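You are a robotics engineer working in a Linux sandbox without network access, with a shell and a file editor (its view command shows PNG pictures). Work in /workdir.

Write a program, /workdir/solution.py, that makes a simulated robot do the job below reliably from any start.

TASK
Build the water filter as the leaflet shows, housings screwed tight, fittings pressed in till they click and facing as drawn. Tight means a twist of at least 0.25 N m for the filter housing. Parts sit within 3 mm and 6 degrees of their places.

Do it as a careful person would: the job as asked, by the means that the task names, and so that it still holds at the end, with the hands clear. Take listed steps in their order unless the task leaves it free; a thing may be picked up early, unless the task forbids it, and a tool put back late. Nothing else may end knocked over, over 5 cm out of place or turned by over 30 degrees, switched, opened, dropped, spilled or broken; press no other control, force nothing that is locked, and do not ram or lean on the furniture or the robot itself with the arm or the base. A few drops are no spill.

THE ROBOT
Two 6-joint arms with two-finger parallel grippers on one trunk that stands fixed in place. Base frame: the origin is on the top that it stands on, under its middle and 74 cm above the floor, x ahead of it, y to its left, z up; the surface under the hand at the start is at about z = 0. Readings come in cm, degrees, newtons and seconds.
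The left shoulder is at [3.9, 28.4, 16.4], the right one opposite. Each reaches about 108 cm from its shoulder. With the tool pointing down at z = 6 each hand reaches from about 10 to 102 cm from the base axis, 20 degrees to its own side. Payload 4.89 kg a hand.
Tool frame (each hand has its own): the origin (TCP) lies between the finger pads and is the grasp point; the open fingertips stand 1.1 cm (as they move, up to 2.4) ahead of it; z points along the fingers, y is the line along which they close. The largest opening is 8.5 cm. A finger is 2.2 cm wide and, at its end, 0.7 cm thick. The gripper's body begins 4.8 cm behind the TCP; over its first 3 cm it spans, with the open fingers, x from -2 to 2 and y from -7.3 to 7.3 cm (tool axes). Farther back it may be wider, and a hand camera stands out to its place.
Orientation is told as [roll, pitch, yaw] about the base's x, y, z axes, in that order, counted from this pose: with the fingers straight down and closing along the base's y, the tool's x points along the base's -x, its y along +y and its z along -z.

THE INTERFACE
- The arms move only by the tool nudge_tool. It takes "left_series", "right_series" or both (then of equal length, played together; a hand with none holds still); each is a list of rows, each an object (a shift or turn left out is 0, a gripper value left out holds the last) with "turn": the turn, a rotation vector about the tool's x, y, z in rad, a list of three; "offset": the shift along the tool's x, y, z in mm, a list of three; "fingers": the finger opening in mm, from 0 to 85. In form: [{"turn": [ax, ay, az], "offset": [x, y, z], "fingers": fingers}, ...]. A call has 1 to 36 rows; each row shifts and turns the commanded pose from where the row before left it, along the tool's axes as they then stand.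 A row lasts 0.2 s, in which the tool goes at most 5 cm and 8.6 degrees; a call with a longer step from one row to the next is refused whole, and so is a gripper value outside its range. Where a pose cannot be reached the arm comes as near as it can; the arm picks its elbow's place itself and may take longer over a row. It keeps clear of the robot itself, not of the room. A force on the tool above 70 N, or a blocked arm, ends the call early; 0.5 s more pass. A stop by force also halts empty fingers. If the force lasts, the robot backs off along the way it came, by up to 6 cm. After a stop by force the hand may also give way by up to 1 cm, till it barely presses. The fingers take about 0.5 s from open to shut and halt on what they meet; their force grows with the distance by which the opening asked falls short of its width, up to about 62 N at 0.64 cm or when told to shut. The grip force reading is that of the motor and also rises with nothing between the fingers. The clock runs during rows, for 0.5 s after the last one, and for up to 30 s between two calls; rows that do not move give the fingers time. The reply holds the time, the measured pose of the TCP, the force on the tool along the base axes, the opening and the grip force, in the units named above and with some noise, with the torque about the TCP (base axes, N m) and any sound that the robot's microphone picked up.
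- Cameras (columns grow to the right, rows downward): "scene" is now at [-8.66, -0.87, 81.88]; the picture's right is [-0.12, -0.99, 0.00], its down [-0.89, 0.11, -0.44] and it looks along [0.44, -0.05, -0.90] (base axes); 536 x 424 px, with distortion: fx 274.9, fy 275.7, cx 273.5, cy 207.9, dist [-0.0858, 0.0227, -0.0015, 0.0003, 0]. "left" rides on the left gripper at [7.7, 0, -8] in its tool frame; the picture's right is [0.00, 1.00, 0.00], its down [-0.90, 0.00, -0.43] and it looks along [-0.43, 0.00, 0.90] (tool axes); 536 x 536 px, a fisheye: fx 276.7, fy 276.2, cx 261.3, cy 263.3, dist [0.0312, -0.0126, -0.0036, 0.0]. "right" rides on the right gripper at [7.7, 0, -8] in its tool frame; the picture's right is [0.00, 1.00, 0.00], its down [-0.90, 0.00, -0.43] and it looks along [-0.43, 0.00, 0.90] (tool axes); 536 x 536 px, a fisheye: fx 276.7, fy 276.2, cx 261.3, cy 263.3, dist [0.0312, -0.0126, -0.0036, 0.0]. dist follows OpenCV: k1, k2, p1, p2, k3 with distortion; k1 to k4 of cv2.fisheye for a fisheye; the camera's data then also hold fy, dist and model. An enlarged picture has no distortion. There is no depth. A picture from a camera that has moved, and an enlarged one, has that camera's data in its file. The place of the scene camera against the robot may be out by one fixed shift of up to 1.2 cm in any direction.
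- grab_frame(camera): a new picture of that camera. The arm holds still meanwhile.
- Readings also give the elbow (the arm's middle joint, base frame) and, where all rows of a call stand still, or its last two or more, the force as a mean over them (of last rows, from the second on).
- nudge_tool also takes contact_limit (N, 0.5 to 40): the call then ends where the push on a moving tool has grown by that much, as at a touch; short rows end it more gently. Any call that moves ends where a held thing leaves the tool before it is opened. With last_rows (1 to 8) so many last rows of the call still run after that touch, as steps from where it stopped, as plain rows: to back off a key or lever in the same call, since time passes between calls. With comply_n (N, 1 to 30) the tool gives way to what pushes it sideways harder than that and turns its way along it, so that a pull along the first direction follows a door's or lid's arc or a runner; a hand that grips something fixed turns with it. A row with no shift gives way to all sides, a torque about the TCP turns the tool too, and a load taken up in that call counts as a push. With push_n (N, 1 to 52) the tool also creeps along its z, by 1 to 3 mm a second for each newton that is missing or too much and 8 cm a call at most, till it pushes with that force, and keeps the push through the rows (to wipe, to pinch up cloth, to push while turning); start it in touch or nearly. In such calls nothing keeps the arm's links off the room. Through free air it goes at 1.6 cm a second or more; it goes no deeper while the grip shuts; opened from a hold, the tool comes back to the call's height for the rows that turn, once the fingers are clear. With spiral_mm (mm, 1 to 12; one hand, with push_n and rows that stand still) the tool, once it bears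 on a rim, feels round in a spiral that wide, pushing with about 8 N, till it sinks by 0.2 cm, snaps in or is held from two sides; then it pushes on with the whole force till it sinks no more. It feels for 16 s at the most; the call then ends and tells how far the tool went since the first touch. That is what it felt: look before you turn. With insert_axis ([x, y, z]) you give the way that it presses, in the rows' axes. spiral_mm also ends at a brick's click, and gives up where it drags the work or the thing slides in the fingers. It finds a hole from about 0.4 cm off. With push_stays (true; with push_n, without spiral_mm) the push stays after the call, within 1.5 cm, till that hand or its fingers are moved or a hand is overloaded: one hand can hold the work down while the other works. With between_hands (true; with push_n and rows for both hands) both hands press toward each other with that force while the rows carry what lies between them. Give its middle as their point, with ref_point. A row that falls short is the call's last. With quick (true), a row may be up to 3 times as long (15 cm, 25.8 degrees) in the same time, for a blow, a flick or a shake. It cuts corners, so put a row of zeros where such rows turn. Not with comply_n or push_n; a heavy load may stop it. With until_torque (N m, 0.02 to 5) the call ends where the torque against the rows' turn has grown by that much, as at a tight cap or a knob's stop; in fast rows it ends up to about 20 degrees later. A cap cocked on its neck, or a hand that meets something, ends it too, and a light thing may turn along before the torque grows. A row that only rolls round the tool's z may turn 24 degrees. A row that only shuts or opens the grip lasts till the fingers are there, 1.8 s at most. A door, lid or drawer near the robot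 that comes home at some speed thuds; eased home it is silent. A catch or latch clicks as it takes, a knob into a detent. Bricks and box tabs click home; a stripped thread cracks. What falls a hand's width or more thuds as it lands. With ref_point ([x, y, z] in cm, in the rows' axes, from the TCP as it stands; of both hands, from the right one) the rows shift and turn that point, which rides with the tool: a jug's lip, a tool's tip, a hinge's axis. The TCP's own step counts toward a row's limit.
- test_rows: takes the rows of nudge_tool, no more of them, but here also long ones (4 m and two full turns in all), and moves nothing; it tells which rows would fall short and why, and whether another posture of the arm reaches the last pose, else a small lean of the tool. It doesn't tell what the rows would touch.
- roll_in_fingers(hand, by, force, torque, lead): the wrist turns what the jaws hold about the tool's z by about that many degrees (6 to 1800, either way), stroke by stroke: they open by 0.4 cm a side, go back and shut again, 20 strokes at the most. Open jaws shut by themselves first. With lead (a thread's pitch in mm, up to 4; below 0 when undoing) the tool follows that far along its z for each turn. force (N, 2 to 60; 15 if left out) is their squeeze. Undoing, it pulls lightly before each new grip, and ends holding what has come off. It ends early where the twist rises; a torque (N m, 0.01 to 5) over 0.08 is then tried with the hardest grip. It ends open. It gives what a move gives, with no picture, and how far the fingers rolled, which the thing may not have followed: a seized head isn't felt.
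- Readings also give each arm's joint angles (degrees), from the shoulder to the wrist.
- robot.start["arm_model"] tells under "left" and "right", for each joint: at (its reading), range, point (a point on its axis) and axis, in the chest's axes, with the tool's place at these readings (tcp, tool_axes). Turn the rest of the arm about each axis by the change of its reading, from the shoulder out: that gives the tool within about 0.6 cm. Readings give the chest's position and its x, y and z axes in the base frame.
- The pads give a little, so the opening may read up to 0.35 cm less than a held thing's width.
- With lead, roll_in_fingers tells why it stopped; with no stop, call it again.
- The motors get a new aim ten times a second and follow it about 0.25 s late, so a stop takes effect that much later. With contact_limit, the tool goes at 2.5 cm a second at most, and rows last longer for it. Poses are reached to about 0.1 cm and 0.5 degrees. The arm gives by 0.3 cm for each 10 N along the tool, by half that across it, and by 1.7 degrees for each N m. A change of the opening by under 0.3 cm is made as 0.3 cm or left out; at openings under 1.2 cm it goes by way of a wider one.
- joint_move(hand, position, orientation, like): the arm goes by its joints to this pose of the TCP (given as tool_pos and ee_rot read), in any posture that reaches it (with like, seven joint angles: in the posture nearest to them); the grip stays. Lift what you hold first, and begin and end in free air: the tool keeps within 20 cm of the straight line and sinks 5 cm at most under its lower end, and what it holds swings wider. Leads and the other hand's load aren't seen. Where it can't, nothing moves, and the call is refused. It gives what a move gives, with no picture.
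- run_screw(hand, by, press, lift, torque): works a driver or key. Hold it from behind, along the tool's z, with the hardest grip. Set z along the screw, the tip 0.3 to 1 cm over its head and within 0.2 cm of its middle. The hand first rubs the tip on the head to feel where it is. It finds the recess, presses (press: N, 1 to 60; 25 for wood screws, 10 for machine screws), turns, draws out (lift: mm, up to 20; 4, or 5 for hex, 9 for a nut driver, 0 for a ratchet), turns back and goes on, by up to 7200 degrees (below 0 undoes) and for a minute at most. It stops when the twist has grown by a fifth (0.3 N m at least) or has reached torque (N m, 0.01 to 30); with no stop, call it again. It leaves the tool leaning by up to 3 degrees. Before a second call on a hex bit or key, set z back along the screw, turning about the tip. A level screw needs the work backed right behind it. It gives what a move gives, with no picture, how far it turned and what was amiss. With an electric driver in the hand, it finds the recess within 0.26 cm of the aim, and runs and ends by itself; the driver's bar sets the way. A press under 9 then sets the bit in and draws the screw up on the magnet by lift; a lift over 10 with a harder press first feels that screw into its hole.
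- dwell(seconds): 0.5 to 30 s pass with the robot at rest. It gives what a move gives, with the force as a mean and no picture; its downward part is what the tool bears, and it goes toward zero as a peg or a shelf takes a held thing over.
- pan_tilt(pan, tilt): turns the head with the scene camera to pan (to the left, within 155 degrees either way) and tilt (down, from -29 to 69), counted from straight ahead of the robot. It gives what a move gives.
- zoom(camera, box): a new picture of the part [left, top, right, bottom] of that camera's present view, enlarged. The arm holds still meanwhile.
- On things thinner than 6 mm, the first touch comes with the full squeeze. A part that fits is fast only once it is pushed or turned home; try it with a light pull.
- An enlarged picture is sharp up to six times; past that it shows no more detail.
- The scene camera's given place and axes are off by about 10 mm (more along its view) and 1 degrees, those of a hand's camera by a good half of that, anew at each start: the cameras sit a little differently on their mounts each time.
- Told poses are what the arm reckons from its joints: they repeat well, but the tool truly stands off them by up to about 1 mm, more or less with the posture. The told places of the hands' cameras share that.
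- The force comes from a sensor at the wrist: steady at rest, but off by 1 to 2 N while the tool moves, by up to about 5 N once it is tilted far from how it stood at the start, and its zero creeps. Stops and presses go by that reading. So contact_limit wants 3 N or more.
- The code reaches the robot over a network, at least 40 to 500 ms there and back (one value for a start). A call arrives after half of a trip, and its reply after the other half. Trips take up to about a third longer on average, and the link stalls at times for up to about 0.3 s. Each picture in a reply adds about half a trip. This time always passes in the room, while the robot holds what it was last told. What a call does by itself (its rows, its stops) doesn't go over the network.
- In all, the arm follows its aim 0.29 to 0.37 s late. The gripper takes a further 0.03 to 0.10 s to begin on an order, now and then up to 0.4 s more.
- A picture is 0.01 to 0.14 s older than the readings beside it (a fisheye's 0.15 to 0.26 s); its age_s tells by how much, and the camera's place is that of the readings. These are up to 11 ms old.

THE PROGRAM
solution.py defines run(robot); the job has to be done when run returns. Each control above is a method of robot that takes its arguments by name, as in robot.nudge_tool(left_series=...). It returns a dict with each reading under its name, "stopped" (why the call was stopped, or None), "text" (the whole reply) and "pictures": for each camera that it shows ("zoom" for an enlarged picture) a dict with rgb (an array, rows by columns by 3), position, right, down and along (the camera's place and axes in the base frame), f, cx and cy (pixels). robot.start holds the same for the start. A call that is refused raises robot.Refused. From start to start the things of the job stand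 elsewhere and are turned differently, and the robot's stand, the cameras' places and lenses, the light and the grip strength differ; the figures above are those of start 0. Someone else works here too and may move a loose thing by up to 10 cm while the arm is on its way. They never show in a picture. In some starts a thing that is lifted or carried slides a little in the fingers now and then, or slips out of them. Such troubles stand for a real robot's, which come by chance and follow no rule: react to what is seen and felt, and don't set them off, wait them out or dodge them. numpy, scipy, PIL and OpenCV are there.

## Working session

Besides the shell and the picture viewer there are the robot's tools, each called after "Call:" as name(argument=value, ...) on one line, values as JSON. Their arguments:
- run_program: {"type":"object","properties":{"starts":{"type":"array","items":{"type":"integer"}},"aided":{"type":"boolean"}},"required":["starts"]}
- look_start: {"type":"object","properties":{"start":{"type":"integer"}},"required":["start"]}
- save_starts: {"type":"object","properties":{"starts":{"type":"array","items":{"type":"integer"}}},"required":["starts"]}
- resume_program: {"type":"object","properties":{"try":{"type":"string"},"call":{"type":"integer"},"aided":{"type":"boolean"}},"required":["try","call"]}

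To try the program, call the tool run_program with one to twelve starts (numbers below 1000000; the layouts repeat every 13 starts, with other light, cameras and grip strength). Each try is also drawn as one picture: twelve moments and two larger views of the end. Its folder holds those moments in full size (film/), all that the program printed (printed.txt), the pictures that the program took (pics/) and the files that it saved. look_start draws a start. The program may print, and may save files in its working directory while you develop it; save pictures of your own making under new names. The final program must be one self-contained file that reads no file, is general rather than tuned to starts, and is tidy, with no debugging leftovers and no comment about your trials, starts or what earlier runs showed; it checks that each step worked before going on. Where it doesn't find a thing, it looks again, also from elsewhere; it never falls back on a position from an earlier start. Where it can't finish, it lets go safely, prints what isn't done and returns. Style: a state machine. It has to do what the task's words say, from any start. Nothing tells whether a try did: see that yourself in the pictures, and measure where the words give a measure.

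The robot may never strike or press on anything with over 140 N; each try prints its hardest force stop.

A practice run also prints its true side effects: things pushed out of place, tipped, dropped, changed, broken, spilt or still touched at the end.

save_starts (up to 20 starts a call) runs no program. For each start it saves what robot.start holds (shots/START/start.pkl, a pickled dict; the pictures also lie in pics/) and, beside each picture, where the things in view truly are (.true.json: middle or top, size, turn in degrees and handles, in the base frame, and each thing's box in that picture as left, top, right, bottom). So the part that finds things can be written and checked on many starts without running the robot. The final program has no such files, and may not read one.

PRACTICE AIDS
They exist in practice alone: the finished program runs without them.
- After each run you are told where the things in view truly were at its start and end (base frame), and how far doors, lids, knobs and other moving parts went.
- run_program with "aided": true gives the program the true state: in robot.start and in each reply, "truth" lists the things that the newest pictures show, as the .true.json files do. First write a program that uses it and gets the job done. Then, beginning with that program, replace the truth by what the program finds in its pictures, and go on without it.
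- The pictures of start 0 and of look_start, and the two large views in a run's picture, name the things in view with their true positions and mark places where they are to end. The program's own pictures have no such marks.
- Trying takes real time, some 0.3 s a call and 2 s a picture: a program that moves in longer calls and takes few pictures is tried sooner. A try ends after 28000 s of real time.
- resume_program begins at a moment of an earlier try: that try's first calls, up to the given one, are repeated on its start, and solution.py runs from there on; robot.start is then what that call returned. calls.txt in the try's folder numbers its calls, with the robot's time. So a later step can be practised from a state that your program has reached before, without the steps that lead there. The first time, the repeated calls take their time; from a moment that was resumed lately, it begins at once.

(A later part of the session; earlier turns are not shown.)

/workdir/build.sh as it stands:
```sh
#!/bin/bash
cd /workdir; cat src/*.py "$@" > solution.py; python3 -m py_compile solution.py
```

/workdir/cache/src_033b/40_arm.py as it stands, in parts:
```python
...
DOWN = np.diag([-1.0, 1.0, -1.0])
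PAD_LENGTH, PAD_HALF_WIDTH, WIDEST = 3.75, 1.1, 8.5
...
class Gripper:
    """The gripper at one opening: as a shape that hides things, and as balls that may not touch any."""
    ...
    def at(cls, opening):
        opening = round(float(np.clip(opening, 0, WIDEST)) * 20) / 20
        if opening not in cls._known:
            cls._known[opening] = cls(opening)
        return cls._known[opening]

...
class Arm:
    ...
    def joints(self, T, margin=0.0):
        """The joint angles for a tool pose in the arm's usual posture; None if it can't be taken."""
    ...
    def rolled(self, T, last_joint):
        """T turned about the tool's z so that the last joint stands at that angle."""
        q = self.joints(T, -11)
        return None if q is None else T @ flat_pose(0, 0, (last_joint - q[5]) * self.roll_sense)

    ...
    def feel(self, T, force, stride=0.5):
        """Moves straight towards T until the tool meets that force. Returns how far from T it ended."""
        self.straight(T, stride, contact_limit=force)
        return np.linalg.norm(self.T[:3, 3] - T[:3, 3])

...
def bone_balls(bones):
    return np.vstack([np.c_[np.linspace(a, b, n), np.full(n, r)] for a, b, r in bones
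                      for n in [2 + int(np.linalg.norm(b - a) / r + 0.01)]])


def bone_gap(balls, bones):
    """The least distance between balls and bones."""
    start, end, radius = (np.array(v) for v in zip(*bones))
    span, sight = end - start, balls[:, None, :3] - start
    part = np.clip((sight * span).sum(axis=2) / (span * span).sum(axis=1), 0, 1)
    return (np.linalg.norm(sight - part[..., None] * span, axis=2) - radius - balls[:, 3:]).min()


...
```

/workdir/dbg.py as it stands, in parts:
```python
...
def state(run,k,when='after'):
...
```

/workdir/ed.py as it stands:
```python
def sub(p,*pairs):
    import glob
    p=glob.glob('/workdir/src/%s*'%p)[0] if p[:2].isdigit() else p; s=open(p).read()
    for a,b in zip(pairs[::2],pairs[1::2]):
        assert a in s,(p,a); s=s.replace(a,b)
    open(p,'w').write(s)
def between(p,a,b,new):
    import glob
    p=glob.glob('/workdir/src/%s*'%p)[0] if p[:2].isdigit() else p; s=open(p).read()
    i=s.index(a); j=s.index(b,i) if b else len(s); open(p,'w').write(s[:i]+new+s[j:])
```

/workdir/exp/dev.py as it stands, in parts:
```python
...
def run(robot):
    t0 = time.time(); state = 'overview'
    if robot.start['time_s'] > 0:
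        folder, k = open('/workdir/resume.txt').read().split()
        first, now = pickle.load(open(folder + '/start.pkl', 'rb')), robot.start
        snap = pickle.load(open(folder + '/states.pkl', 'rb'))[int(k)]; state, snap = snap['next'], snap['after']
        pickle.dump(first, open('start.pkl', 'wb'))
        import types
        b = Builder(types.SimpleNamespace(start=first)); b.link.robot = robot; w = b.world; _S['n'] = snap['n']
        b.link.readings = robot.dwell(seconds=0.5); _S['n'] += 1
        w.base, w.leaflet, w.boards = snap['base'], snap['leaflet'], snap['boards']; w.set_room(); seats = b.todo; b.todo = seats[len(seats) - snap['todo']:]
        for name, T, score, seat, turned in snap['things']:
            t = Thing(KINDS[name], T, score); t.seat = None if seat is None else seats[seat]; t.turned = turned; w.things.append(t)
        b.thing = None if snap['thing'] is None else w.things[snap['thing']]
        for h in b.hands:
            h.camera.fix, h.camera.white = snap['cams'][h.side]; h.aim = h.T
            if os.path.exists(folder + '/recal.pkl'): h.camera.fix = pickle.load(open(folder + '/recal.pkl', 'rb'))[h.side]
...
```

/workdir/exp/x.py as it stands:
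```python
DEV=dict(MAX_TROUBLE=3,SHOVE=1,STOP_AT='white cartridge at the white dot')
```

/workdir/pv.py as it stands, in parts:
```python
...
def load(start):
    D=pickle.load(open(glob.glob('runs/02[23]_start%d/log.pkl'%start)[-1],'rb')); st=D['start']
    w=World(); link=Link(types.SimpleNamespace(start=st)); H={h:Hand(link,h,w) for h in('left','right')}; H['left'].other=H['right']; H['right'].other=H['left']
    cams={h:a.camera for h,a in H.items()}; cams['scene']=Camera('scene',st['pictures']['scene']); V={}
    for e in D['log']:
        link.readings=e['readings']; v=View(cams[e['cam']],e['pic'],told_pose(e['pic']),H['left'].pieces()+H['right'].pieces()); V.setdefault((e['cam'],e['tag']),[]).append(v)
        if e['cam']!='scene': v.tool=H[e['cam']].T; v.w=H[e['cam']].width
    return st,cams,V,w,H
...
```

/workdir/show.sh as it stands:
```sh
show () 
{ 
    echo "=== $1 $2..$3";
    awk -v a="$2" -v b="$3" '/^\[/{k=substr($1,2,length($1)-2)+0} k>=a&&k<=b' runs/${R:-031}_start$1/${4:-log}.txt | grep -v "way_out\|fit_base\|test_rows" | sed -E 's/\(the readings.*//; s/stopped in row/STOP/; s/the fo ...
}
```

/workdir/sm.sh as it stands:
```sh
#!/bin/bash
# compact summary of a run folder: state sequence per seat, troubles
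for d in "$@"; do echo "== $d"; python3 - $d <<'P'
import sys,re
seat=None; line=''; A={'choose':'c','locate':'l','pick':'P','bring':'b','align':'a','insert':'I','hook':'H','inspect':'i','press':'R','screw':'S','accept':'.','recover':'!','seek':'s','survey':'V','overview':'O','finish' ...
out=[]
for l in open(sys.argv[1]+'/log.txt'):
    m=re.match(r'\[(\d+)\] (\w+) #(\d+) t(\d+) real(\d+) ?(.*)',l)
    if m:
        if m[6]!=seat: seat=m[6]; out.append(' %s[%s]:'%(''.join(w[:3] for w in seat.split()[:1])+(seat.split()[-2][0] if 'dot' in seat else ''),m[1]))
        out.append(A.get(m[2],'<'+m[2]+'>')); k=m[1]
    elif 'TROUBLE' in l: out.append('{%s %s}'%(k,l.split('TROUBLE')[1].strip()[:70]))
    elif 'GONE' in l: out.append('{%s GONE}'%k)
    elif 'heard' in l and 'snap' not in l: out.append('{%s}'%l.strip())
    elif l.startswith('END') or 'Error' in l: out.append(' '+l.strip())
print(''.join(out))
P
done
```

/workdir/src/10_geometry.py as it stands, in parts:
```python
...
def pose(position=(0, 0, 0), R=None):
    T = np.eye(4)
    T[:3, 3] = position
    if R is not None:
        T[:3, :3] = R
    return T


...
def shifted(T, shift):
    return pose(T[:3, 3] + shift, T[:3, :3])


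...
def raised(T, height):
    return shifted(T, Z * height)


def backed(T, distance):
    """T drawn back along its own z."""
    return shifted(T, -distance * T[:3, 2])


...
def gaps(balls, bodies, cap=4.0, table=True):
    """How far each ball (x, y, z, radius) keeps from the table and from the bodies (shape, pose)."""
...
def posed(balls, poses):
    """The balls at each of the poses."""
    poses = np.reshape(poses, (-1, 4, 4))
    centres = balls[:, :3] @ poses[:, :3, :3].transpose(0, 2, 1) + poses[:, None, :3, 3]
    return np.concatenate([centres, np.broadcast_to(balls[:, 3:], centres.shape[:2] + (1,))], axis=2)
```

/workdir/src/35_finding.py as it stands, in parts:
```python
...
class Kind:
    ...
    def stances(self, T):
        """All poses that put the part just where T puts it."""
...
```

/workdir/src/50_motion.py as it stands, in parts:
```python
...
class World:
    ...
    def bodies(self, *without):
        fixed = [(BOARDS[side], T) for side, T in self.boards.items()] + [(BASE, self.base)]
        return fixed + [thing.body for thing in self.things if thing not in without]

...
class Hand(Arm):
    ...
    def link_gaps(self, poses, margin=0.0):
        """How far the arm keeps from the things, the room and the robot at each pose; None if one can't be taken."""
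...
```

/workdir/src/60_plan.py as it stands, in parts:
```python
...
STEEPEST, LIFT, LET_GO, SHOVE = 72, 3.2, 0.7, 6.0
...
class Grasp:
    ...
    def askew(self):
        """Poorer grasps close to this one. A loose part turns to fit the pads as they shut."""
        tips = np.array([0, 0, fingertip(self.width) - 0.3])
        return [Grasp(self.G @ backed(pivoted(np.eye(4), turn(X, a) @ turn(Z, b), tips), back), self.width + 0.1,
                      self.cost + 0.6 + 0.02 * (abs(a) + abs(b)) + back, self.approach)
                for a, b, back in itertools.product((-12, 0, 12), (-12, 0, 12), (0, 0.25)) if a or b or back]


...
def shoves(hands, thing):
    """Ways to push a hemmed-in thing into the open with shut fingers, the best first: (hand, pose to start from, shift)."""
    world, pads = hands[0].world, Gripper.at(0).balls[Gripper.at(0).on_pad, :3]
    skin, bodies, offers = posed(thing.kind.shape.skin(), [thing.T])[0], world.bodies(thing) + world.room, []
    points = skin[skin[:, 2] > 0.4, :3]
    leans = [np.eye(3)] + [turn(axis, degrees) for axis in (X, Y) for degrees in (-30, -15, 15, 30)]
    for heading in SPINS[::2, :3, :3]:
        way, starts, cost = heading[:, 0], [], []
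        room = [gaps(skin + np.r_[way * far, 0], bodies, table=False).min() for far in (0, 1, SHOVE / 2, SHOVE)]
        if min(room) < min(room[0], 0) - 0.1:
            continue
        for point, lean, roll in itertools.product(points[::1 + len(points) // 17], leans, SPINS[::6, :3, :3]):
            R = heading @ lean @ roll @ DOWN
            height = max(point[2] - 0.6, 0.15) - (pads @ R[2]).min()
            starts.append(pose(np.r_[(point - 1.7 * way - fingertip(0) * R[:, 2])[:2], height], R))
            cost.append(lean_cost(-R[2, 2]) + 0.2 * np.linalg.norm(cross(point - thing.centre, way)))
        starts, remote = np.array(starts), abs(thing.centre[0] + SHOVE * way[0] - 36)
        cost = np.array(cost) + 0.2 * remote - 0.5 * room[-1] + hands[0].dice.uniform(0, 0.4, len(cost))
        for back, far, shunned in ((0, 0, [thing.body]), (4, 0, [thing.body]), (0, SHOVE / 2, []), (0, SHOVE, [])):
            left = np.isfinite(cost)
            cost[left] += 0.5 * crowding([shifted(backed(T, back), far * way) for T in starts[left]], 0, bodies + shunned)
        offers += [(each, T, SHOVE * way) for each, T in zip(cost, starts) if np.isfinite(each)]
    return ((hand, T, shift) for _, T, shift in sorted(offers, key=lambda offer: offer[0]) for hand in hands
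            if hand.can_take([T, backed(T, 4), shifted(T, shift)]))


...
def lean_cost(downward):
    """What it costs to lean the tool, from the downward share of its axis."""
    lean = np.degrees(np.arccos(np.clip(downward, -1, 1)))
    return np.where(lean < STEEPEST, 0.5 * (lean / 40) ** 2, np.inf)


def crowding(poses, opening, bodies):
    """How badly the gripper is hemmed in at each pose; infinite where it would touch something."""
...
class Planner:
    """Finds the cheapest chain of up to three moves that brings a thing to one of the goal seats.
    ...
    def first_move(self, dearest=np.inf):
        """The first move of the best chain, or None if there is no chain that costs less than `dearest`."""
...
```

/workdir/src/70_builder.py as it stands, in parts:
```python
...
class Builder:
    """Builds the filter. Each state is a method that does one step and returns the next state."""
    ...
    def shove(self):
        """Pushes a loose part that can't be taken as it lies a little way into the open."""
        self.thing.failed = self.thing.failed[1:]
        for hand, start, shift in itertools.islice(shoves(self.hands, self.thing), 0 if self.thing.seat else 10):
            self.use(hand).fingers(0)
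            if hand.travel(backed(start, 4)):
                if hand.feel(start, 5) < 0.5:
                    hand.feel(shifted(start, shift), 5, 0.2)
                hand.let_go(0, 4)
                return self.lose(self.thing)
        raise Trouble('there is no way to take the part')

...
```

```bash
cd /workdir; export R=036; source show.sh; show 87 0 12 detail 200 | grep -v zoom | head -50; ./sm.sh runs/036*
```

```text
=== 87 0..12
[0] pick #260 t0 real1 gasket at the green dot
[1] shove #260 t0 real1 gasket at the green dot
   #261 nudge l n1  f0.0 -> [9.12, 1.53, 10.06] [12.6, 44.0, -38.1] w0.00 g0 F[1.7, 4.5, -0.2] M[-0.43, 0.16, 0.42]  
   #262 nudge l n1  f0.0 -> [9.12, 1.53, 10.06] [12.7, 44.0, -38.1] w0.00 g0 F[2.1, 4.3, -0.3] M[-0.41, 0.22, 0.44]  
   #264 nudge l n30  f -> [5.22, 17.71, 5.62] [4.0, 31.9, -64.7] w0.00 g0 F[2.1, 2.7, -0.5] M[-0.28, 0.25, 0.25]  
   #265 nudge l n5 {'contact_limit': 12} f -> [2.81, 11.23, 6.69] [-0.4, 15.0, -60.0] w0.00 g0 F[0.6, 1.6, -0.4] M[-0.21, 0.1, 0.07]  
   #266 nudge l n9 {'contact_limit': 5} f -> [2.32, 12.11, 2.86] [-0.4, 15.0, -60.0] w0.00 g0 F[0.3, 1.7, -0.5] M[-0.25, 0.04, 0.05]  
   #267 nudge l n31 {'contact_limit': 5} f -> [3.88, 13.02, 2.93] [-0.4, 15.0, -60.0] w0.00 g0 F[-0.1, 1.2, 1.5] M[-0.2, -0.03, 0.06] STOP 12 (left hand): contact
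   #268 nudge l n1  f0.0 -> [3.86, 13.0, 2.82] [-0.4, 15.0, -60.0] w0.00 g0 F[-0.7, 1.6, 0.8] M[-0.21, 0.0, 0.06]  
   #269 nudge l n5  f -> [4.41, 12.16, 6.7] [-0.4, 15.0, -60.0] w0.00 g0 F[0.0, 1.6, -0.9] M[-0.21, 0.01, 0.04]  
[2] seek #269 t458 real30 gasket at the green dot
   #271 nudge l n36  f -> [17.53, 6.45, 36.35] [-13.0, 9.8, -89.7] w0.00 g0 F[0.0, 1.7, -1.0] M[-0.23, 0.03, 0.08]  
   #272 nudge l n5  f -> [11.59, 6.39, 34.87] [-18.0, 11.0, -95.2] w0.00 g0 F[0.6, 2.3, -0.6] M[-0.29, 0.09, 0.13]  
   #275 nudge l n24  f -> [5.05, -3.35, 33.08] [23.6, -11.9, 44.7] w0.00 g0 F[1.4, 2.4, -0.3] M[-0.3, 0.17, 0.15]  
   #278 nudge l n12  f -> [18.02, 8.01, 32.52] [27.7, -7.3, 94.4] w0.00 g0 F[-0.7, 2.4, -0.9] M[-0.37, -0.07, 0.17]  
      detect ['gasket'] any=(False,)
          gasket 0.93 [ 2.42 12.71  0.  ] t0.0 y-0 | true [2.4, 12.7, 0.3] t0 y-144.0 err [ 0.02  0.01 -0.05] 
      detect [] any=(True,) 
[3] seek #279 t478 real47 gasket at the green dot
[4] choose #279 t478 real47 gasket at the green dot
[5] locate #279 t478 real47 gasket at the green dot
   #281 nudge l n18  f -> [10.46, 8.8, 14.19] [16.7, 20.2, 6.3] w0.00 g0 F[0.1, 2.6, -0.3] M[-0.35, 0.01, 0.18]  
   #284 nudge l n8  f -> [14.99, 16.52, 10.41] [-22.5, 39.6, -11.9] w0.00 g0 F[-1.6, 1.5, -0.8] M[-0.24, -0.16, 0.22]  
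      detect ['gasket'] any=(False,)
          gasket 0.87 [ 2.4  12.74  0.  ] t0.0 y-0 | true [2.4, 12.7, 0.3] t0 y-144.0 err [ 0.    0.04 -0.05] 
[6] pick #285 t488 real55 gasket at the green dot
      first_move gasket n4 None 
      first_move gasket n70 5.72 left w0.82 gcost1.09 lean12 open1.5 -> table lean24 (5.5s)
   #286 nudge l n1  f15.2 -> [14.99, 16.52, 10.41] [-22.4, 39.6, -11.8] w1.47 g0 F[-1.4, 1.2, -0.9] M[-0.22, -0.13, 0.19]  
   #288 nudge l n36  f -> [13.97, 5.11, 14.23] [-5.2, -2.2, -130.3] w1.47 g0 F[-0.1, 0.9, -0.3] M[-0.14, -0.03, 0.02]  
   #289 nudge l n4  f -> [10.43, 8.35, 8.87] [-5.3, 4.1, -137.2] w1.47 g0 F[-0.5, 0.9, -0.7] M[-0.14, -0.09, 0.01]  
   #290 nudge l n5 {'contact_limit': 12} f -> [4.81, 10.35, 5.67] [-11.8, -0.1, -135.1] w1.47 g0 F[0.1, 1.5, -1.2] M[-0.2, 0.02, 0.07]  
      fit in pick moved [ 0.04 -0.    0.  ] [ 0.  0. -0.] agree 0.88 vis 0.84 0.88 | true [2.4, 12.7, 0.3] t0 y-144.0 err [ 0.04  0.04 -0.05]
   #292 nudge l n2  f -> [4.91, 10.33, 5.7] [-11.8, 0.0, -135.2] w1.47 g0 F[0.3, 1.3, -1.2] M[-0.19, 0.06, 0.07]  
   #293 nudge l n7 {'contact_limit': 6} f -> [4.43, 10.74, 2.77] [-11.8, 0.0, -135.2] w1.47 g0 F[0.1, 1.4, -0.8] M[-0.21, 0.04, 0.03]  
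   #294 nudge l n1  f0.0 -> [4.46, 10.71, 2.81] [-11.8, 0.0, -135.1] w0.00 g45 F[0.9, 0.8, 1.5] M[-0.24, 0.02, 0.05]  
  !!! TROUBLE the fingers did not shut on the part as planned
[7] recover #294 t517 real80 gasket at the green dot
   #295 nudge l n3  f -> [4.46, 10.71, 2.81] [-11.8, 0.0, -135.1] w0.00 g45 F[0.8, 0.6, 1.6] M[-0.22, 0.02, 0.04]  
   #296 nudge l n1  f7.0 -> [4.43, 10.75, 2.71] [-11.8, 0.0, -135.1] w0.80 g0 F[-0.3, 1.2, -0.6] M[-0.21, -0.02, 0.05]  
   #297 nudge l n5  f -> [5.04, 10.2, 6.67] [-11.8, 0.0, -135.2] w0.80 g0 F[-0.2, 1.2, -1.0] M[-0.19, -0.01, 0.04]  
[8] choose #297 t522 real84 gasket at the green dot
[9] locate #297 t522 real84 gasket at the green dot
   #299 nudge l n10  f -> [7.11, 6.94, 15.08] [-18.5, 10.7, -95.6] w0.80 g0 F[0.1, 2.0, -1.2] M[-0.25, 0.06, 0.12]  
   #302 nudge l n11  f -> [10.47, 2.07, 10.01] [12.5, 44.1, -37.7] w0.80 g0 F[2.3, 4.0, -0.6] M[-0.38, 0.27, 0.47]  
      detect ['gasket'] any=(False,)
          gasket 0.84 [ 2.28 13.04  0.  ] t0.0 y0 | true [2.2, 13.0, 0.3] t0 y-147.0 err [ 0.08  0.04 -0.05] 
[10] pick #303 t528 real92 gasket at the green dot
      first_move gasket n4 None 
== runs/036_start87
 gasg[0]:P<shove>ssclP{6 the fingers did not shut on the part as planned}!clP{10 the fingers did not shut on the part as planned}!clP{14 the fingers did not shut on the part as planned}!clP<shove>ssclP{24 the fingers did not shut on the part as planned} END todo 15 troubles 4 t704 real256
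```

```bash
cd /workdir; python3 - <<'E'
from ed import *
sub('60',"(-12, 0, 12), (0, 0.25)) if a or b or back]","(-12, 0, 12), (0, 0.25)[:1 + (self.width > 0.8)]) if a or b or back]",
"cost.append(lean_cost(-R[2, 2]) + 0.2 *","cost.append(lean_cost(-R[2, 2]) + 3 * max(-R[:, 2] @ way, 0) + 0.2 *")
sub('70',"hand.feel(shifted(start, shift), 5, 0.2)","hand.feel(shifted(start, shift), 10, 0.2)")
E
echo "DEV=dict(MAX_TROUBLE=3,STOP_AT='white cartridge at the white dot')" > exp/x.py; ./build.sh exp/dev.py exp/x.py
```

```text
(no output)
```

Call:
resume_program(try="034_start87", call=259, aided=true)

```text
start 87: the program ran to its end; ended at 1360 s after 403 calls; force stops 0; side effects: none; picture: runs/037_start87/film.png
truly, at the start (base frame, cm): water filter base middle [26.2, -2.7, 2.5], turned -38.0 degrees; red gasket middle [29.2, 36.3, 2.1], turned -90.0 degrees; white filter cartridge middle [47.8, 27.6, 5.3], turned -91.0 degrees; blue cartridge plug middle [39.3, 30.7, 2.2], turned 174.0 degrees; red gasket middle [29.2, 28.5, 2.1], turned -90.0 degrees; black filter cartridge middle [43.1, 19.5, 5.3], turned -101.0 degrees; blue cartridge plug middle [36.8, 25.7, 2.2], turned -21.0 degrees; red gasket middle [29.2, 20.7, 2.1], turned -90.0 degrees; green filter cartridge middle [44.0, 40.2, 5.3], turned -168.0 degrees; blue cartridge plug middle [50.2, 34.5, 1.2], turned -28.0 degrees; spout collar middle [29.2, -43.0, 2.3], turned -90.0 degrees; filter housing middle [43.7, -25.1, 3.7], turned -14.0 degrees; filter housing middle [47.8, -33.4, 3.7], turned -173.0 degrees; filter housing middle [47.6, -44.2, 3.7], turned 29.0 degrees; inlet elbow middle [33.8, -23.0, 1.4], turned 111.0 degrees; pressure gauge middle [41.0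, -44.5, 1.9], turned 8.0 degrees
truly, at the end (base frame, cm): water filter base middle [26.2, -2.7, 2.5], turned -39.0 degrees; red gasket middle [26.3, -2.7, 3.5], turned -84.0 degrees; white filter cartridge middle [47.8, 27.6, 5.3], turned -91.0 degrees; blue cartridge plug middle [39.3, 30.7, 2.2], turned 174.0 degrees; red gasket middle [19.6, 2.5, 3.5], turned -84.0 degrees; black filter cartridge middle [43.1, 19.5, 5.3], turned -101.0 degrees; blue cartridge plug middle [36.8, 25.7, 2.2], turned -21.0 degrees; red gasket middle [21.4, 44.0, 0.3], turned -94.0 degrees; green filter cartridge middle [44.0, 40.2, 5.3], turned -168.0 degrees; blue cartridge plug middle [50.2, 34.5, 1.2], turned -28.0 degrees; spout collar middle [29.2, -43.0, 2.3], turned -90.0 degrees; filter housing middle [43.7, -25.1, 3.7], turned -14.0 degrees; filter housing middle [47.8, -33.4, 3.7], turned -173.0 degrees; filter housing middle [47.6, -44.2, 3.7], turned 29.0 degrees; inlet elbow middle [33.8, -23.0, 1.4], turned 111.0 degrees; pressure gauge middle [41.0, -44.5, 1.9], turned 8.0 degrees
Not done: gasket at the green dot, white cartridge at the white dot, black cartridge at the black dot, green cartridge at the green dot, plug at the white dot, plug at the black dot, plug at the green dot, housing at the white dot, housing at the black dot, housing at the green dot, gauge, elbow, knob, collar, spout
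END todo 15 troubles 1 real 908
```

```bash
cd /workdir; export R=037; source show.sh; show 87 0 22 log 200 | grep -v zoom | head -60; ./sm.sh runs/037*; grep -A1 "n31 {" runs/037*/detail.txt | cut -c1-200
```

```text
=== 87 0..22
[0] pick #260 t0 real1 gasket at the green dot
      first_move gasket n4 None 
      first_move gasket n12 None 
      first_move gasket n12 None 
[1] shove #260 t0 real4 gasket at the green dot
[2] seek #269 t464 real40 gasket at the green dot
      detect ['gasket'] any=(False,)
          gasket 0.92 [ 5.61 14.54  0.  ] t0.0 y-0 | true [5.6, 14.6, 0.3] t0 y-148.0 err [ 0.01 -0.06 -0.05] 
      detect [] any=(True,) 
[3] seek #278 t482 real57 gasket at the green dot
[4] choose #278 t482 real57 gasket at the green dot
[5] locate #278 t482 real57 gasket at the green dot
      detect ['gasket'] any=(False,)
          gasket 0.88 [ 5.61 14.59  0.  ] t0.0 y-0 | true [5.6, 14.6, 0.3] t0 y-148.0 err [ 0.01 -0.01 -0.05] 
[6] pick #284 t492 real66 gasket at the green dot
      first_move gasket n4 None 
      first_move gasket n12 None 
      first_move gasket n12 None 
[7] shove #284 t492 real70 gasket at the green dot
[8] seek #292 t516 real90 gasket at the green dot
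      detect ['gasket'] any=(False,)
          gasket 0.91 [10.66 16.42  0.  ] t0.0 y-0 | true [10.7, 16.4, 0.3] t0 y-142.0 err [-0.04  0.02 -0.05] 
      detect [] any=(True,) 
[9] seek #301 t531 real106 gasket at the green dot
[10] choose #301 t531 real106 gasket at the green dot
[11] locate #301 t531 real106 gasket at the green dot
      detect ['gasket'] any=(False,)
          gasket 0.83 [10.7  16.46  0.  ] t0.0 y-0 | true [10.7, 16.4, 0.3] t0 y-142.0 err [ 0.    0.06 -0.05] 
[12] pick #307 t543 real118 gasket at the green dot
      first_move gasket n4 None 
      first_move gasket n12 None 
      first_move gasket n12 None 
[13] shove #307 t543 real121 gasket at the green dot
[14] seek #315 t567 real141 gasket at the green dot
      detect ['gasket'] any=(False,)
          gasket 0.94 [15.81 18.26 -0.  ] t0.0 y-0 | true [15.8, 18.3, 0.3] t0 y-129.0 err [ 0.01 -0.04 -0.05] (2.0s)
      detect [] any=(True,) 
[15] seek #324 t584 real157 gasket at the green dot
[16] choose #324 t584 real157 gasket at the green dot
[17] locate #324 t584 real157 gasket at the green dot
      detect ['gasket'] any=(False,)
          gasket 0.88 [15.79 18.31  0.  ] t0.0 y-0 | true [15.8, 18.3, 0.3] t0 y-129.0 err [-0.01  0.01 -0.05] 
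[18] pick #330 t596 real167 gasket at the green dot
      first_move gasket n4 None 
      first_move gasket n12 None 
      first_move gasket n12 None 
[19] shove #330 t596 real170 gasket at the green dot
[20] seek #338 t620 real188 gasket at the green dot
      detect ['gasket'] any=(False,)
          gasket 0.95 [17.83 21.11  0.  ] t0.0 y-0 | true [17.8, 21.1, 0.3] t0 y-121.0 err [ 0.03  0.01 -0.05] (2.1s)
      detect [] any=(True,) 
[21] seek #347 t634 real202 gasket at the green dot
[22] choose #347 t634 real202 gasket at the green dot
== runs/037_start87
 gasg[0]:P<shove>ssclP<shove>ssclP<shove>ssclP<shove>ssclP<shove>ssclP<shove>ssclP<shove>ssclP<shove>ssclP<shove>ssclP<shove>ssclP<shove>ssclP<shove>ssclP<shove>ssclP<shove>ssclP<shove>ssclP<shove>ssclP{96 there is no clear way}!F END todo 15 troubles 1 t1359 real908
   #267 nudge l n31 {'contact_limit': 10} f -> [7.27, 15.02, 2.92] [-0.3, 14.9, -60.1] w0.03 g1 F[-4.1, -0.7, 5.4] M[-0.27, 0.05, 0.01]  
   #268 nudge l n1  f0.3 -> [7.34, 15.06, 2.97] [-0.2, 14.9, -60.0] w0.00 g0 F[-2.7, 0.2, 3.5] M[-0.24, 0.04, 0.02]  
--
   #290 nudge l n31 {'contact_limit': 10} f -> [12.21, 17.01, 2.83] [-0.1, 30.4, -59.8] w0.00 g0 F[1.0, 2.7, -0.9] M[-0.33, 0.17, 0.19]  
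   #291 nudge l n1  f0.0 -> [12.2, 17.01, 2.82] [-0.1, 30.4, -59.9] w0.00 g0 F[0.9, 2.6, -1.1] M[-0.29, 0.16, 0.18]  
--
   #313 nudge l n31 {'contact_limit': 10} f -> [16.98, 19.31, 2.75] [0.0, 14.9, -59.7] w0.00 g0 F[0.4, 1.4, -0.6] M[-0.2, 0.05, 0.07]  
   #314 nudge l n1  f0.0 -> [16.98, 19.31, 2.75] [0.0, 14.9, -59.7] w0.00 g0 F[0.6, 1.4, -0.9] M[-0.19, 0.09, 0.08]  
--
   #336 nudge l n31 {'contact_limit': 10} f -> [18.51, 22.94, 3.05] [0.1, 14.9, -30.1] w0.00 g0 F[-0.3, 0.7, 4.0] M[-0.22, 0.08, 0.09] stopped in row 27 (left hand): the force on the tool changed by a
   #337 nudge l n1  f0.0 -> [18.46, 22.95, 2.99] [-0.1, 14.8, -30.2] w0.00 g0 F[0.2, 0.0, 2.8] M[-0.23, 0.04, 0.08]  
--
   #359 nudge l n31 {'contact_limit': 10} f -> [19.11, 27.38, 3.01] [0.2, 30.0, 0.0] w0.00 g0 F[-1.2, 2.2, 3.9] M[-0.21, 0.06, 0.19] stopped in row 31 (left hand): the force on the tool changed by as 
   #360 nudge l n1  f0.0 -> [19.11, 27.37, 3.01] [0.3, 30.0, 0.0] w0.00 g0 F[-1.7, 2.4, 3.5] M[-0.25, 0.04, 0.2]  
--
   #382 nudge l n31 {'contact_limit': 10} f -> [19.59, 24.04, 2.88] [0.1, 30.1, -0.1] w0.00 g0 F[-1.5, 4.2, 2.4] M[-0.27, -0.09, 0.17]  
   #383 nudge l n1  f0.0 -> [19.59, 24.04, 2.88] [0.1, 30.1, -0.1] w0.00 g0 F[-1.6, 4.2, 2.6] M[-0.27, -0.1, 0.16]  
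--
   #408 nudge r n31 {'contact_limit': 10} f -> [18.91, 25.12, 3.05] [-0.1, -30.3, -180.0] w0.00 g45 F[-0.3, 0.5, 4.4] M[0.24, 0.01, -0.12] stopped in row 17 (right hand): the force on the tool changed
   #409 nudge r n1  f0.0 -> [18.87, 25.01, 3.0] [0.0, -30.3, 180.0] w0.00 g45 F[0.3, -2.1, 4.7] M[0.17, -0.04, -0.12]  
--
   #433 nudge l n31 {'contact_limit': 10} f -> [17.81, 27.98, 2.72] [-30.2, -0.1, 180.0] w0.00 g0 F[2.1, 2.4, 1.6] M[-0.16, 0.17, 0.17] stopped in row 28 (left hand): the force on the tool changed by 
   #434 nudge l n1  f0.0 -> [17.8, 27.86, 2.65] [-30.2, -0.1, 180.0] w0.00 g0 F[1.0, 2.3, 1.7] M[-0.2, 0.16, 0.14]  
--
   #457 nudge l n31 {'contact_limit': 10} f -> [19.04, 25.2, 2.7] [-29.8, 0.1, -89.7] w0.00 g0 F[0.4, 4.1, 1.9] M[-0.33, -0.06, 0.24]  
   #458 nudge l n1  f0.0 -> [19.03, 25.2, 2.69] [-29.8, 0.1, -89.7] w0.00 g0 F[0.6, 4.0, 2.3] M[-0.33, -0.09, 0.23]  
--
   #481 nudge l n31 {'contact_limit': 10} f -> [16.72, 24.89, 2.76] [-30.3, -0.2, -179.8] w0.00 g0 F[1.3, 1.7, 2.9] M[-0.2, 0.24, 0.16] stopped in row 20 (left hand): the force on the tool changed by 
   #482 nudge l n1  f0.0 -> [16.72, 24.86, 2.72] [-30.3, -0.2, -179.9] w0.00 g0 F[1.4, 2.0, 2.1] M[-0.14, 0.26, 0.16]  
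--
   #505 nudge l n31 {'contact_limit': 10} f -> [16.87, 26.97, 2.89] [-0.5, 30.1, -89.9] w0.00 g2 F[-0.1, -0.6, 7.0] M[-0.18, 0.32, 0.18] stopped in row 21 (left hand): the force on the tool changed by
   #506 nudge l n1  f0.0 -> [16.86, 26.95, 2.86] [-0.5, 30.1, -89.9] w0.00 g0 F[1.6, 1.2, 1.4] M[-0.18, 0.33, 0.2]  
--
   #530 nudge r n31 {'contact_limit': 10} f -> [18.15, 32.2, 2.85] [0.2, -30.0, 179.7] w0.00 g45 F[-0.2, -2.0, 0.9] M[0.22, -0.1, -0.16]  
   #531 nudge r n1  f0.0 -> [18.15, 32.2, 2.84] [0.2, -30.0, 179.7] w0.00 g44 F[0.1, -1.7, 1.0] M[0.2, -0.07, -0.12]  
--
   #610 nudge l n31 {'contact_limit': 10} f -> [18.66, 41.39, 2.83] [0.1, -30.0, 179.8] w0.00 g0 F[-1.0, 1.6, -0.8] M[-0.23, -0.13, 0.14]  
   #611 nudge l n1  f0.0 -> [18.66, 41.38, 2.83] [0.1, -30.0, 179.8] w0.00 g0 F[-1.2, 1.4, -1.1] M[-0.21, -0.13, 0.14]  
--
   #636 nudge r n31 {'contact_limit': 10} f -> [21.9, 45.67, 2.8] [0.0, -14.7, 150.0] w0.00 g45 F[-0.4, -2.5, 2.8] M[0.1, 0.08, -0.04]  
   #637 nudge r n1  f0.0 -> [21.9, 45.68, 2.8] [-0.1, -14.7, 150.0] w0.00 g45 F[-0.4, -2.4, 2.8] M[0.12, 0.08, -0.04]  
```

```bash
cd /workdir; cat > t54.py <<'E'
from dbg import *
b,V=state('037_start87',17); th=b.thing; w=b.world
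P=Planner(b.hands,th,[b.seat]); print(P.first_move(11)); print(P.worked, th.T.round(3))
for (h,s) in P.worked:
    hand,g=P.holds[h]; print(hand.side,g.width,g.cost,s,P.table[h,s])
    T=th.T@g.G
    for o in (0.72,1.42,2.32):
        G=Gripper.at(o); f=gaps(posed(G.balls,[T]),w.bodies(th)+w.room)[0]; print('  ',f[G.on_pad].min(),f[~G.on_pad].min())
E
python3 t54.py
```

```text
None
{(np.int64(0), 0): (None, None), (np.int64(1), 0): (None, None), (np.int64(38), 0): (None, None), (np.int64(39), 0): (None, None)} [[ 1.     0.005  0.    15.788]
 [-0.005  1.    -0.    18.307]
 [-0.     0.     1.     0.   ]
 [ 0.     0.     0.     1.   ]]
left 0.72 0.0 0 inf
   0.11031511717235709 0.8603151171324712
   0.10970240544019916 0.8597024054003131
   0.14050692817404986 0.8905069281341635
left 0.72 0.0 0 inf
   0.11031511717235709 0.8603151171324712
   0.10970240544019916 0.8597024054003131
   0.14050692817404986 0.8905069281341635
right 0.72 0.0 0 inf
   0.11031511717235709 0.8603151171324712
   0.10970240544019916 0.8597024054003131
   0.14050692817404986 0.8905069281341635
right 0.72 0.0 0 inf
   0.11031511717235709 0.8603151171324712
   0.10970240544019916 0.8597024054003131
   0.14050692817404986 0.8905069281341635
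```

```bash
cd /workdir; cat >> t54.py <<'E'
hand,g=P.holds[0]
for T in (th.kind.stances(th.T)@g.G)[::3]:
    print(T[:3,3].round(1),hand.joints(T),hand.link_gaps([T,backed(T,3),raised(T,LIFT)],1.5),crowding([T,backed(T,3),raised(T,LIFT)],1.42,w.bodies(th)+w.room))
E
python3 t54.py | tail -8
```

```text
[15.8 20.6  2.6] None None [0.936 0.    0.   ]
[14.2 20.   2.6] None None [0.936 0.    0.   ]
[13.5 18.3  2.6] None None [0.936 0.    0.   ]
[14.1 16.7  2.6] None None [0.936 0.    0.   ]
[15.8 16.   2.6] [  40.567  -12.969  155.389  142.424   89.997 -139.754] [ 2.817 -0.316 -0.495] [0.936 0.    0.   ]
[17.4 16.7  2.6] [ 36.912 -12.965 155.386 142.426  89.997 -98.408] [3.167 0.184 0.007] [0.936 0.    0.   ]
[18.1 18.3  2.6] [ 32.716 -15.766 156.969 141.207  89.997 -57.605] [ 2.46  -0.607 -0.791] [0.936 0.    0.   ]
[17.4 19.9  2.6] None None [0.936 0.    0.   ]
```

```bash
cd /workdir; cat > exp/reach.py <<'E'

import pickle
def run(robot):
    b = Builder(robot); h = b.hands[0]; out = []
    for r in (15, 17, 19, 21, 23, 25):
        for az in (-60, -30, 20):
            for last in (-135, -90, -45, 0, 45, 90, 135, 165):
                T = h.rolled(pose((3.9 + r * np.cos(np.radians(az)), 28.4 + r * np.sin(np.radians(az)), 2.6), DOWN), last)
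                if T is None: out.append((r, az, last, None, None, '')); continue
                far = shifted(T, 12 * np.array([np.cos(np.radians(az)), np.sin(np.radians(az)), 0.2]))
                line = h.line(h.aim, far)
                if line is None: out.append((r, az, last, None, None, 'noline')); continue
                rows = [line[k] for k in np.unique(np.linspace(0, len(line) - 1, 12).round().astype(int))] + [T, raised(T, 3.2)]
                text = robot.test_rows(left_series=h.rows(rows))['text']
                own = []
                for P in (T, raised(T, 3.2)):
                    q = h.joints(P, -11)
                    if q is None: own.append((np.nan, np.nan)); continue
                    bones = h.bones(q); g = posed(Gripper.at(WIDEST).hull, [P])[0]
                    own.append((bone_gap(g, bones[:3] + bones[4:5]), bone_gap(bone_balls(bones[5:]), bones[:3])))
                out.append((r, az, last, np.array(own), h.joints(T, -11), text))
    pickle.dump(out, open('reach.pkl', 'wb'))
E
./build.sh exp/reach.py; grep -n "def joints" -A3 src/40_arm.py | head -3
```

```text
116:    def joints(self, T, margin=0.0):
117-        """The joint angles for a tool pose in the arm's usual posture; None if it can't be taken."""
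118-        p, a = self.points, self.axes
```

Call:
resume_program(try="033_start87", call=0, aided=true)

```text
refused: call: 1 to 319 in that try
```

```bash
cd /workdir; python3 - <<'E'
import pickle,glob,numpy as np
np.set_printoptions(precision=1,suppress=True)
R=pickle.load(open(sorted(glob.glob('runs/*/reach.pkl'))[-1],'rb'))
seen=set()
for r,az,last,own,q,text in R:
    if own is None: continue
    bad='fall short' in text
    if az==-30 or bad and r>19: print(r,az,last,own.ravel(),q[1:4],'BAD '+text[:150] if bad else '')
E
```

```text
Traceback (most recent call last):
  File "<stdin>", line 3, in <module>
IndexError: list index out of range
```

Call:
resume_program(try="033_start87", call=1, aided=true)

```text
start 87: the program crashed; ended at 0 s after 0 calls; force stops 0; side effects: none; picture: runs/038_start87/film.png
truly, at the start (base frame, cm): water filter base middle [26.2, -2.7, 2.5], turned -38.0 degrees; red gasket middle [29.2, 36.3, 2.1], turned -90.0 degrees; white filter cartridge middle [47.8, 27.6, 5.3], turned -91.0 degrees; blue cartridge plug middle [39.3, 30.7, 2.2], turned 174.0 degrees; red gasket middle [29.2, 28.5, 2.1], turned -90.0 degrees; black filter cartridge middle [43.1, 19.5, 5.3], turned -101.0 degrees; blue cartridge plug middle [36.8, 25.7, 2.2], turned -21.0 degrees; red gasket middle [29.2, 20.7, 2.1], turned -90.0 degrees; green filter cartridge middle [44.0, 40.2, 5.3], turned -168.0 degrees; blue cartridge plug middle [50.2, 34.5, 1.2], turned -28.0 degrees; spout collar middle [29.2, -43.0, 2.3], turned -90.0 degrees; filter housing middle [43.7, -25.1, 3.7], turned -14.0 degrees; filter housing middle [47.8, -33.4, 3.7], turned -173.0 degrees; filter housing middle [47.6, -44.2, 3.7],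 turned 29.0 degrees; inlet elbow middle [33.8, -23.0, 1.4], turned 111.0 degrees; pressure gauge middle [41.0, -44.5, 1.9], turned 8.0 degrees
truly, at the end (base frame, cm): water filter base middle [26.2, -2.7, 2.5], turned -38.0 degrees; red gasket middle [29.2, 36.3, 2.1], turned -90.0 degrees; white filter cartridge middle [47.8, 27.6, 5.3], turned -91.0 degrees; blue cartridge plug middle [39.3, 30.7, 2.2], turned 174.0 degrees; red gasket middle [29.2, 28.5, 2.1], turned -90.0 degrees; black filter cartridge middle [43.1, 19.5, 5.3], turned -101.0 degrees; blue cartridge plug middle [36.8, 25.7, 2.2], turned -21.0 degrees; red gasket middle [29.2, 20.7, 2.1], turned -90.0 degrees; green filter cartridge middle [44.0, 40.2, 5.3], turned -168.0 degrees; blue cartridge plug middle [50.2, 34.5, 1.2], turned -28.0 degrees; spout collar middle [29.2, -43.0, 2.3], turned -90.0 degrees; filter housing middle [43.7, -25.1, 3.7], turned -14.0 degrees; filter housing middle [47.8, -33.4, 3.7], turned -173.0 degrees; filter housing middle [47.6, -44.2, 3.7], turned 29.0 degrees; inlet elbow middle [33.8, -23.0, 1.4], turned 111.0 degrees; pressure gauge middle [41.0, -44.5, 1.9], turned 8.0 degrees
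Traceback (most recent call last):
  File "solution.py", line 2266, in run
    b = Builder(robot); h = b.hands[0]; out = []
  File "solution.py", line 1708, in __init__
    self.hands = left, right = [Hand(self.link, side, self.world) for side in ('left', 'right')]
                                ~~~~^^^^^^^^^^^^^^^^^^^^^^^^^^^^^
  File "solution.py", line 1217, in __init__
    super().__init__(link, side)
    ~~~~~~~~~~~~~~~~^^^^^^^^^^^^
  File "solution.py", line 982, in __init__
    self.camera = Camera(side, start['pictures'][side])
                               ~~~~~~~~~~~~~~~~~^^^^^^
KeyError: 'left'
```

```bash
cd /workdir; cat > t55.py <<'E'
import pickle,glob,numpy as np
np.set_printoptions(precision=1,suppress=True)
R=pickle.load(open(sorted(glob.glob('runs/*/reach.pkl'))[-1],'rb'))
for r,az,last,own,q,text in R:
    if own is None: continue
    bad='fall short' in text
    if az==-30 or bad and r>19: print(r,az,last,own.ravel(),q[1:4],'BAD '+text[:150] if bad else '')
E
python3 t55.py; cat runs/038*/printed.txt | tail
```

```text
  File "solution.py", line 1708, in __init__
    self.hands = left, right = [Hand(self.link, side, self.world) for side in ('left', 'right')]
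                                ~~~~^^^^^^^^^^^^^^^^^^^^^^^^^^^^^
  File "solution.py", line 1217, in __init__
    super().__init__(link, side)
    ~~~~~~~~~~~~~~~~^^^^^^^^^^^^
  File "solution.py", line 982, in __init__
    self.camera = Camera(side, start['pictures'][side])
                               ~~~~~~~~~~~~~~~~~^^^^^^
KeyError: 'left'Traceback (most recent call last):
  File "/workdir/t55.py", line 3, in <module>
    R=pickle.load(open(sorted(glob.glob('runs/*/reach.pkl'))[-1],'rb'))
                       ~~~~~~~~~~~~~~~~~~~~~~~~~~~~~~~~~~~~~^^^^
IndexError: list index out of range
```

```bash
cd /workdir; python3 - <<'E'
from ed import *
sub('exp/reach.py',"    b = Builder(robot); h","    import types\n    b = Builder(types.SimpleNamespace(start=pickle.load(open('/workdir/runs/033_start87/start.pkl', 'rb')))); b.link.robot = robot; h")
E
./build.sh exp/reach.py
```

```text
(no output)
```

Call:
resume_program(try="033_start87", call=1, aided=true)

```text
start 87: the program ran to its end; ended at 18 s after 120 calls; force stops 0; side effects: none; picture: runs/039_start87/film.png
truly, at the start (base frame, cm): water filter base middle [26.2, -2.7, 2.5], turned -38.0 degrees; red gasket middle [29.2, 36.3, 2.1], turned -90.0 degrees; white filter cartridge middle [47.8, 27.6, 5.3], turned -91.0 degrees; blue cartridge plug middle [39.3, 30.7, 2.2], turned 174.0 degrees; red gasket middle [29.2, 28.5, 2.1], turned -90.0 degrees; black filter cartridge middle [43.1, 19.5, 5.3], turned -101.0 degrees; blue cartridge plug middle [36.8, 25.7, 2.2], turned -21.0 degrees; red gasket middle [29.2, 20.7, 2.1], turned -90.0 degrees; green filter cartridge middle [44.0, 40.2, 5.3], turned -168.0 degrees; blue cartridge plug middle [50.2, 34.5, 1.2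], turned -28.0 degrees; spout collar middle [29.2, -43.0, 2.3], turned -90.0 degrees; filter housing middle [43.7, -25.1, 3.7], turned -14.0 degrees; filter housing middle [47.8, -33.4, 3.7], turned -173.0 degrees; filter housing middle [47.6, -44.2, 3.7], turned 29.0 degrees; inlet elbow middle [33.8, -23.0, 1.4], turned 111.0 degrees; pressure gauge middle [41.0, -44.5, 1.9], turned 8.0 degrees
truly, at the end (base frame, cm): water filter base middle [26.2, -2.7, 2.5], turned -38.0 degrees; red gasket middle [29.2, 36.3, 2.1], turned -90.0 degrees; white filter cartridge middle [47.8, 27.6, 5.3], turned -91.0 degrees; blue cartridge plug middle [39.3, 30.7, 2.2], turned 174.0 degrees; red gasket middle [29.2, 28.5, 2.1], turned -90.0 degrees; black filter cartridge middle [43.1, 19.5, 5.3], turned -101.0 degrees; blue cartridge plug middle [36.8, 25.7, 2.2], turned -21.0 degrees; red gasket middle [29.2, 20.7, 2.1], turned -90.0 degrees; green filter cartridge middle [44.0, 40.2, 5.3], turned -168.0 degrees; blue cartridge plug middle [50.2, 34.5, 1.2], turned -28.0 degrees; spout collar middle [29.2, -43.0, 2.3], turned -90.0 degrees; filter housing middle [43.7, -25.1, 3.7], turned -14.0 degrees; filter housing middle [47.8, -33.4, 3.7], turned -173.0 degrees; filter housing middle [47.6, -44.2, 3.7], turned 29.0 degrees; inlet elbow middle [33.8, -23.0, 1.4], turned 111.0 degrees; pressure gauge middle [41.0, -44.5, 1.9], turned 8.0 degrees
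```

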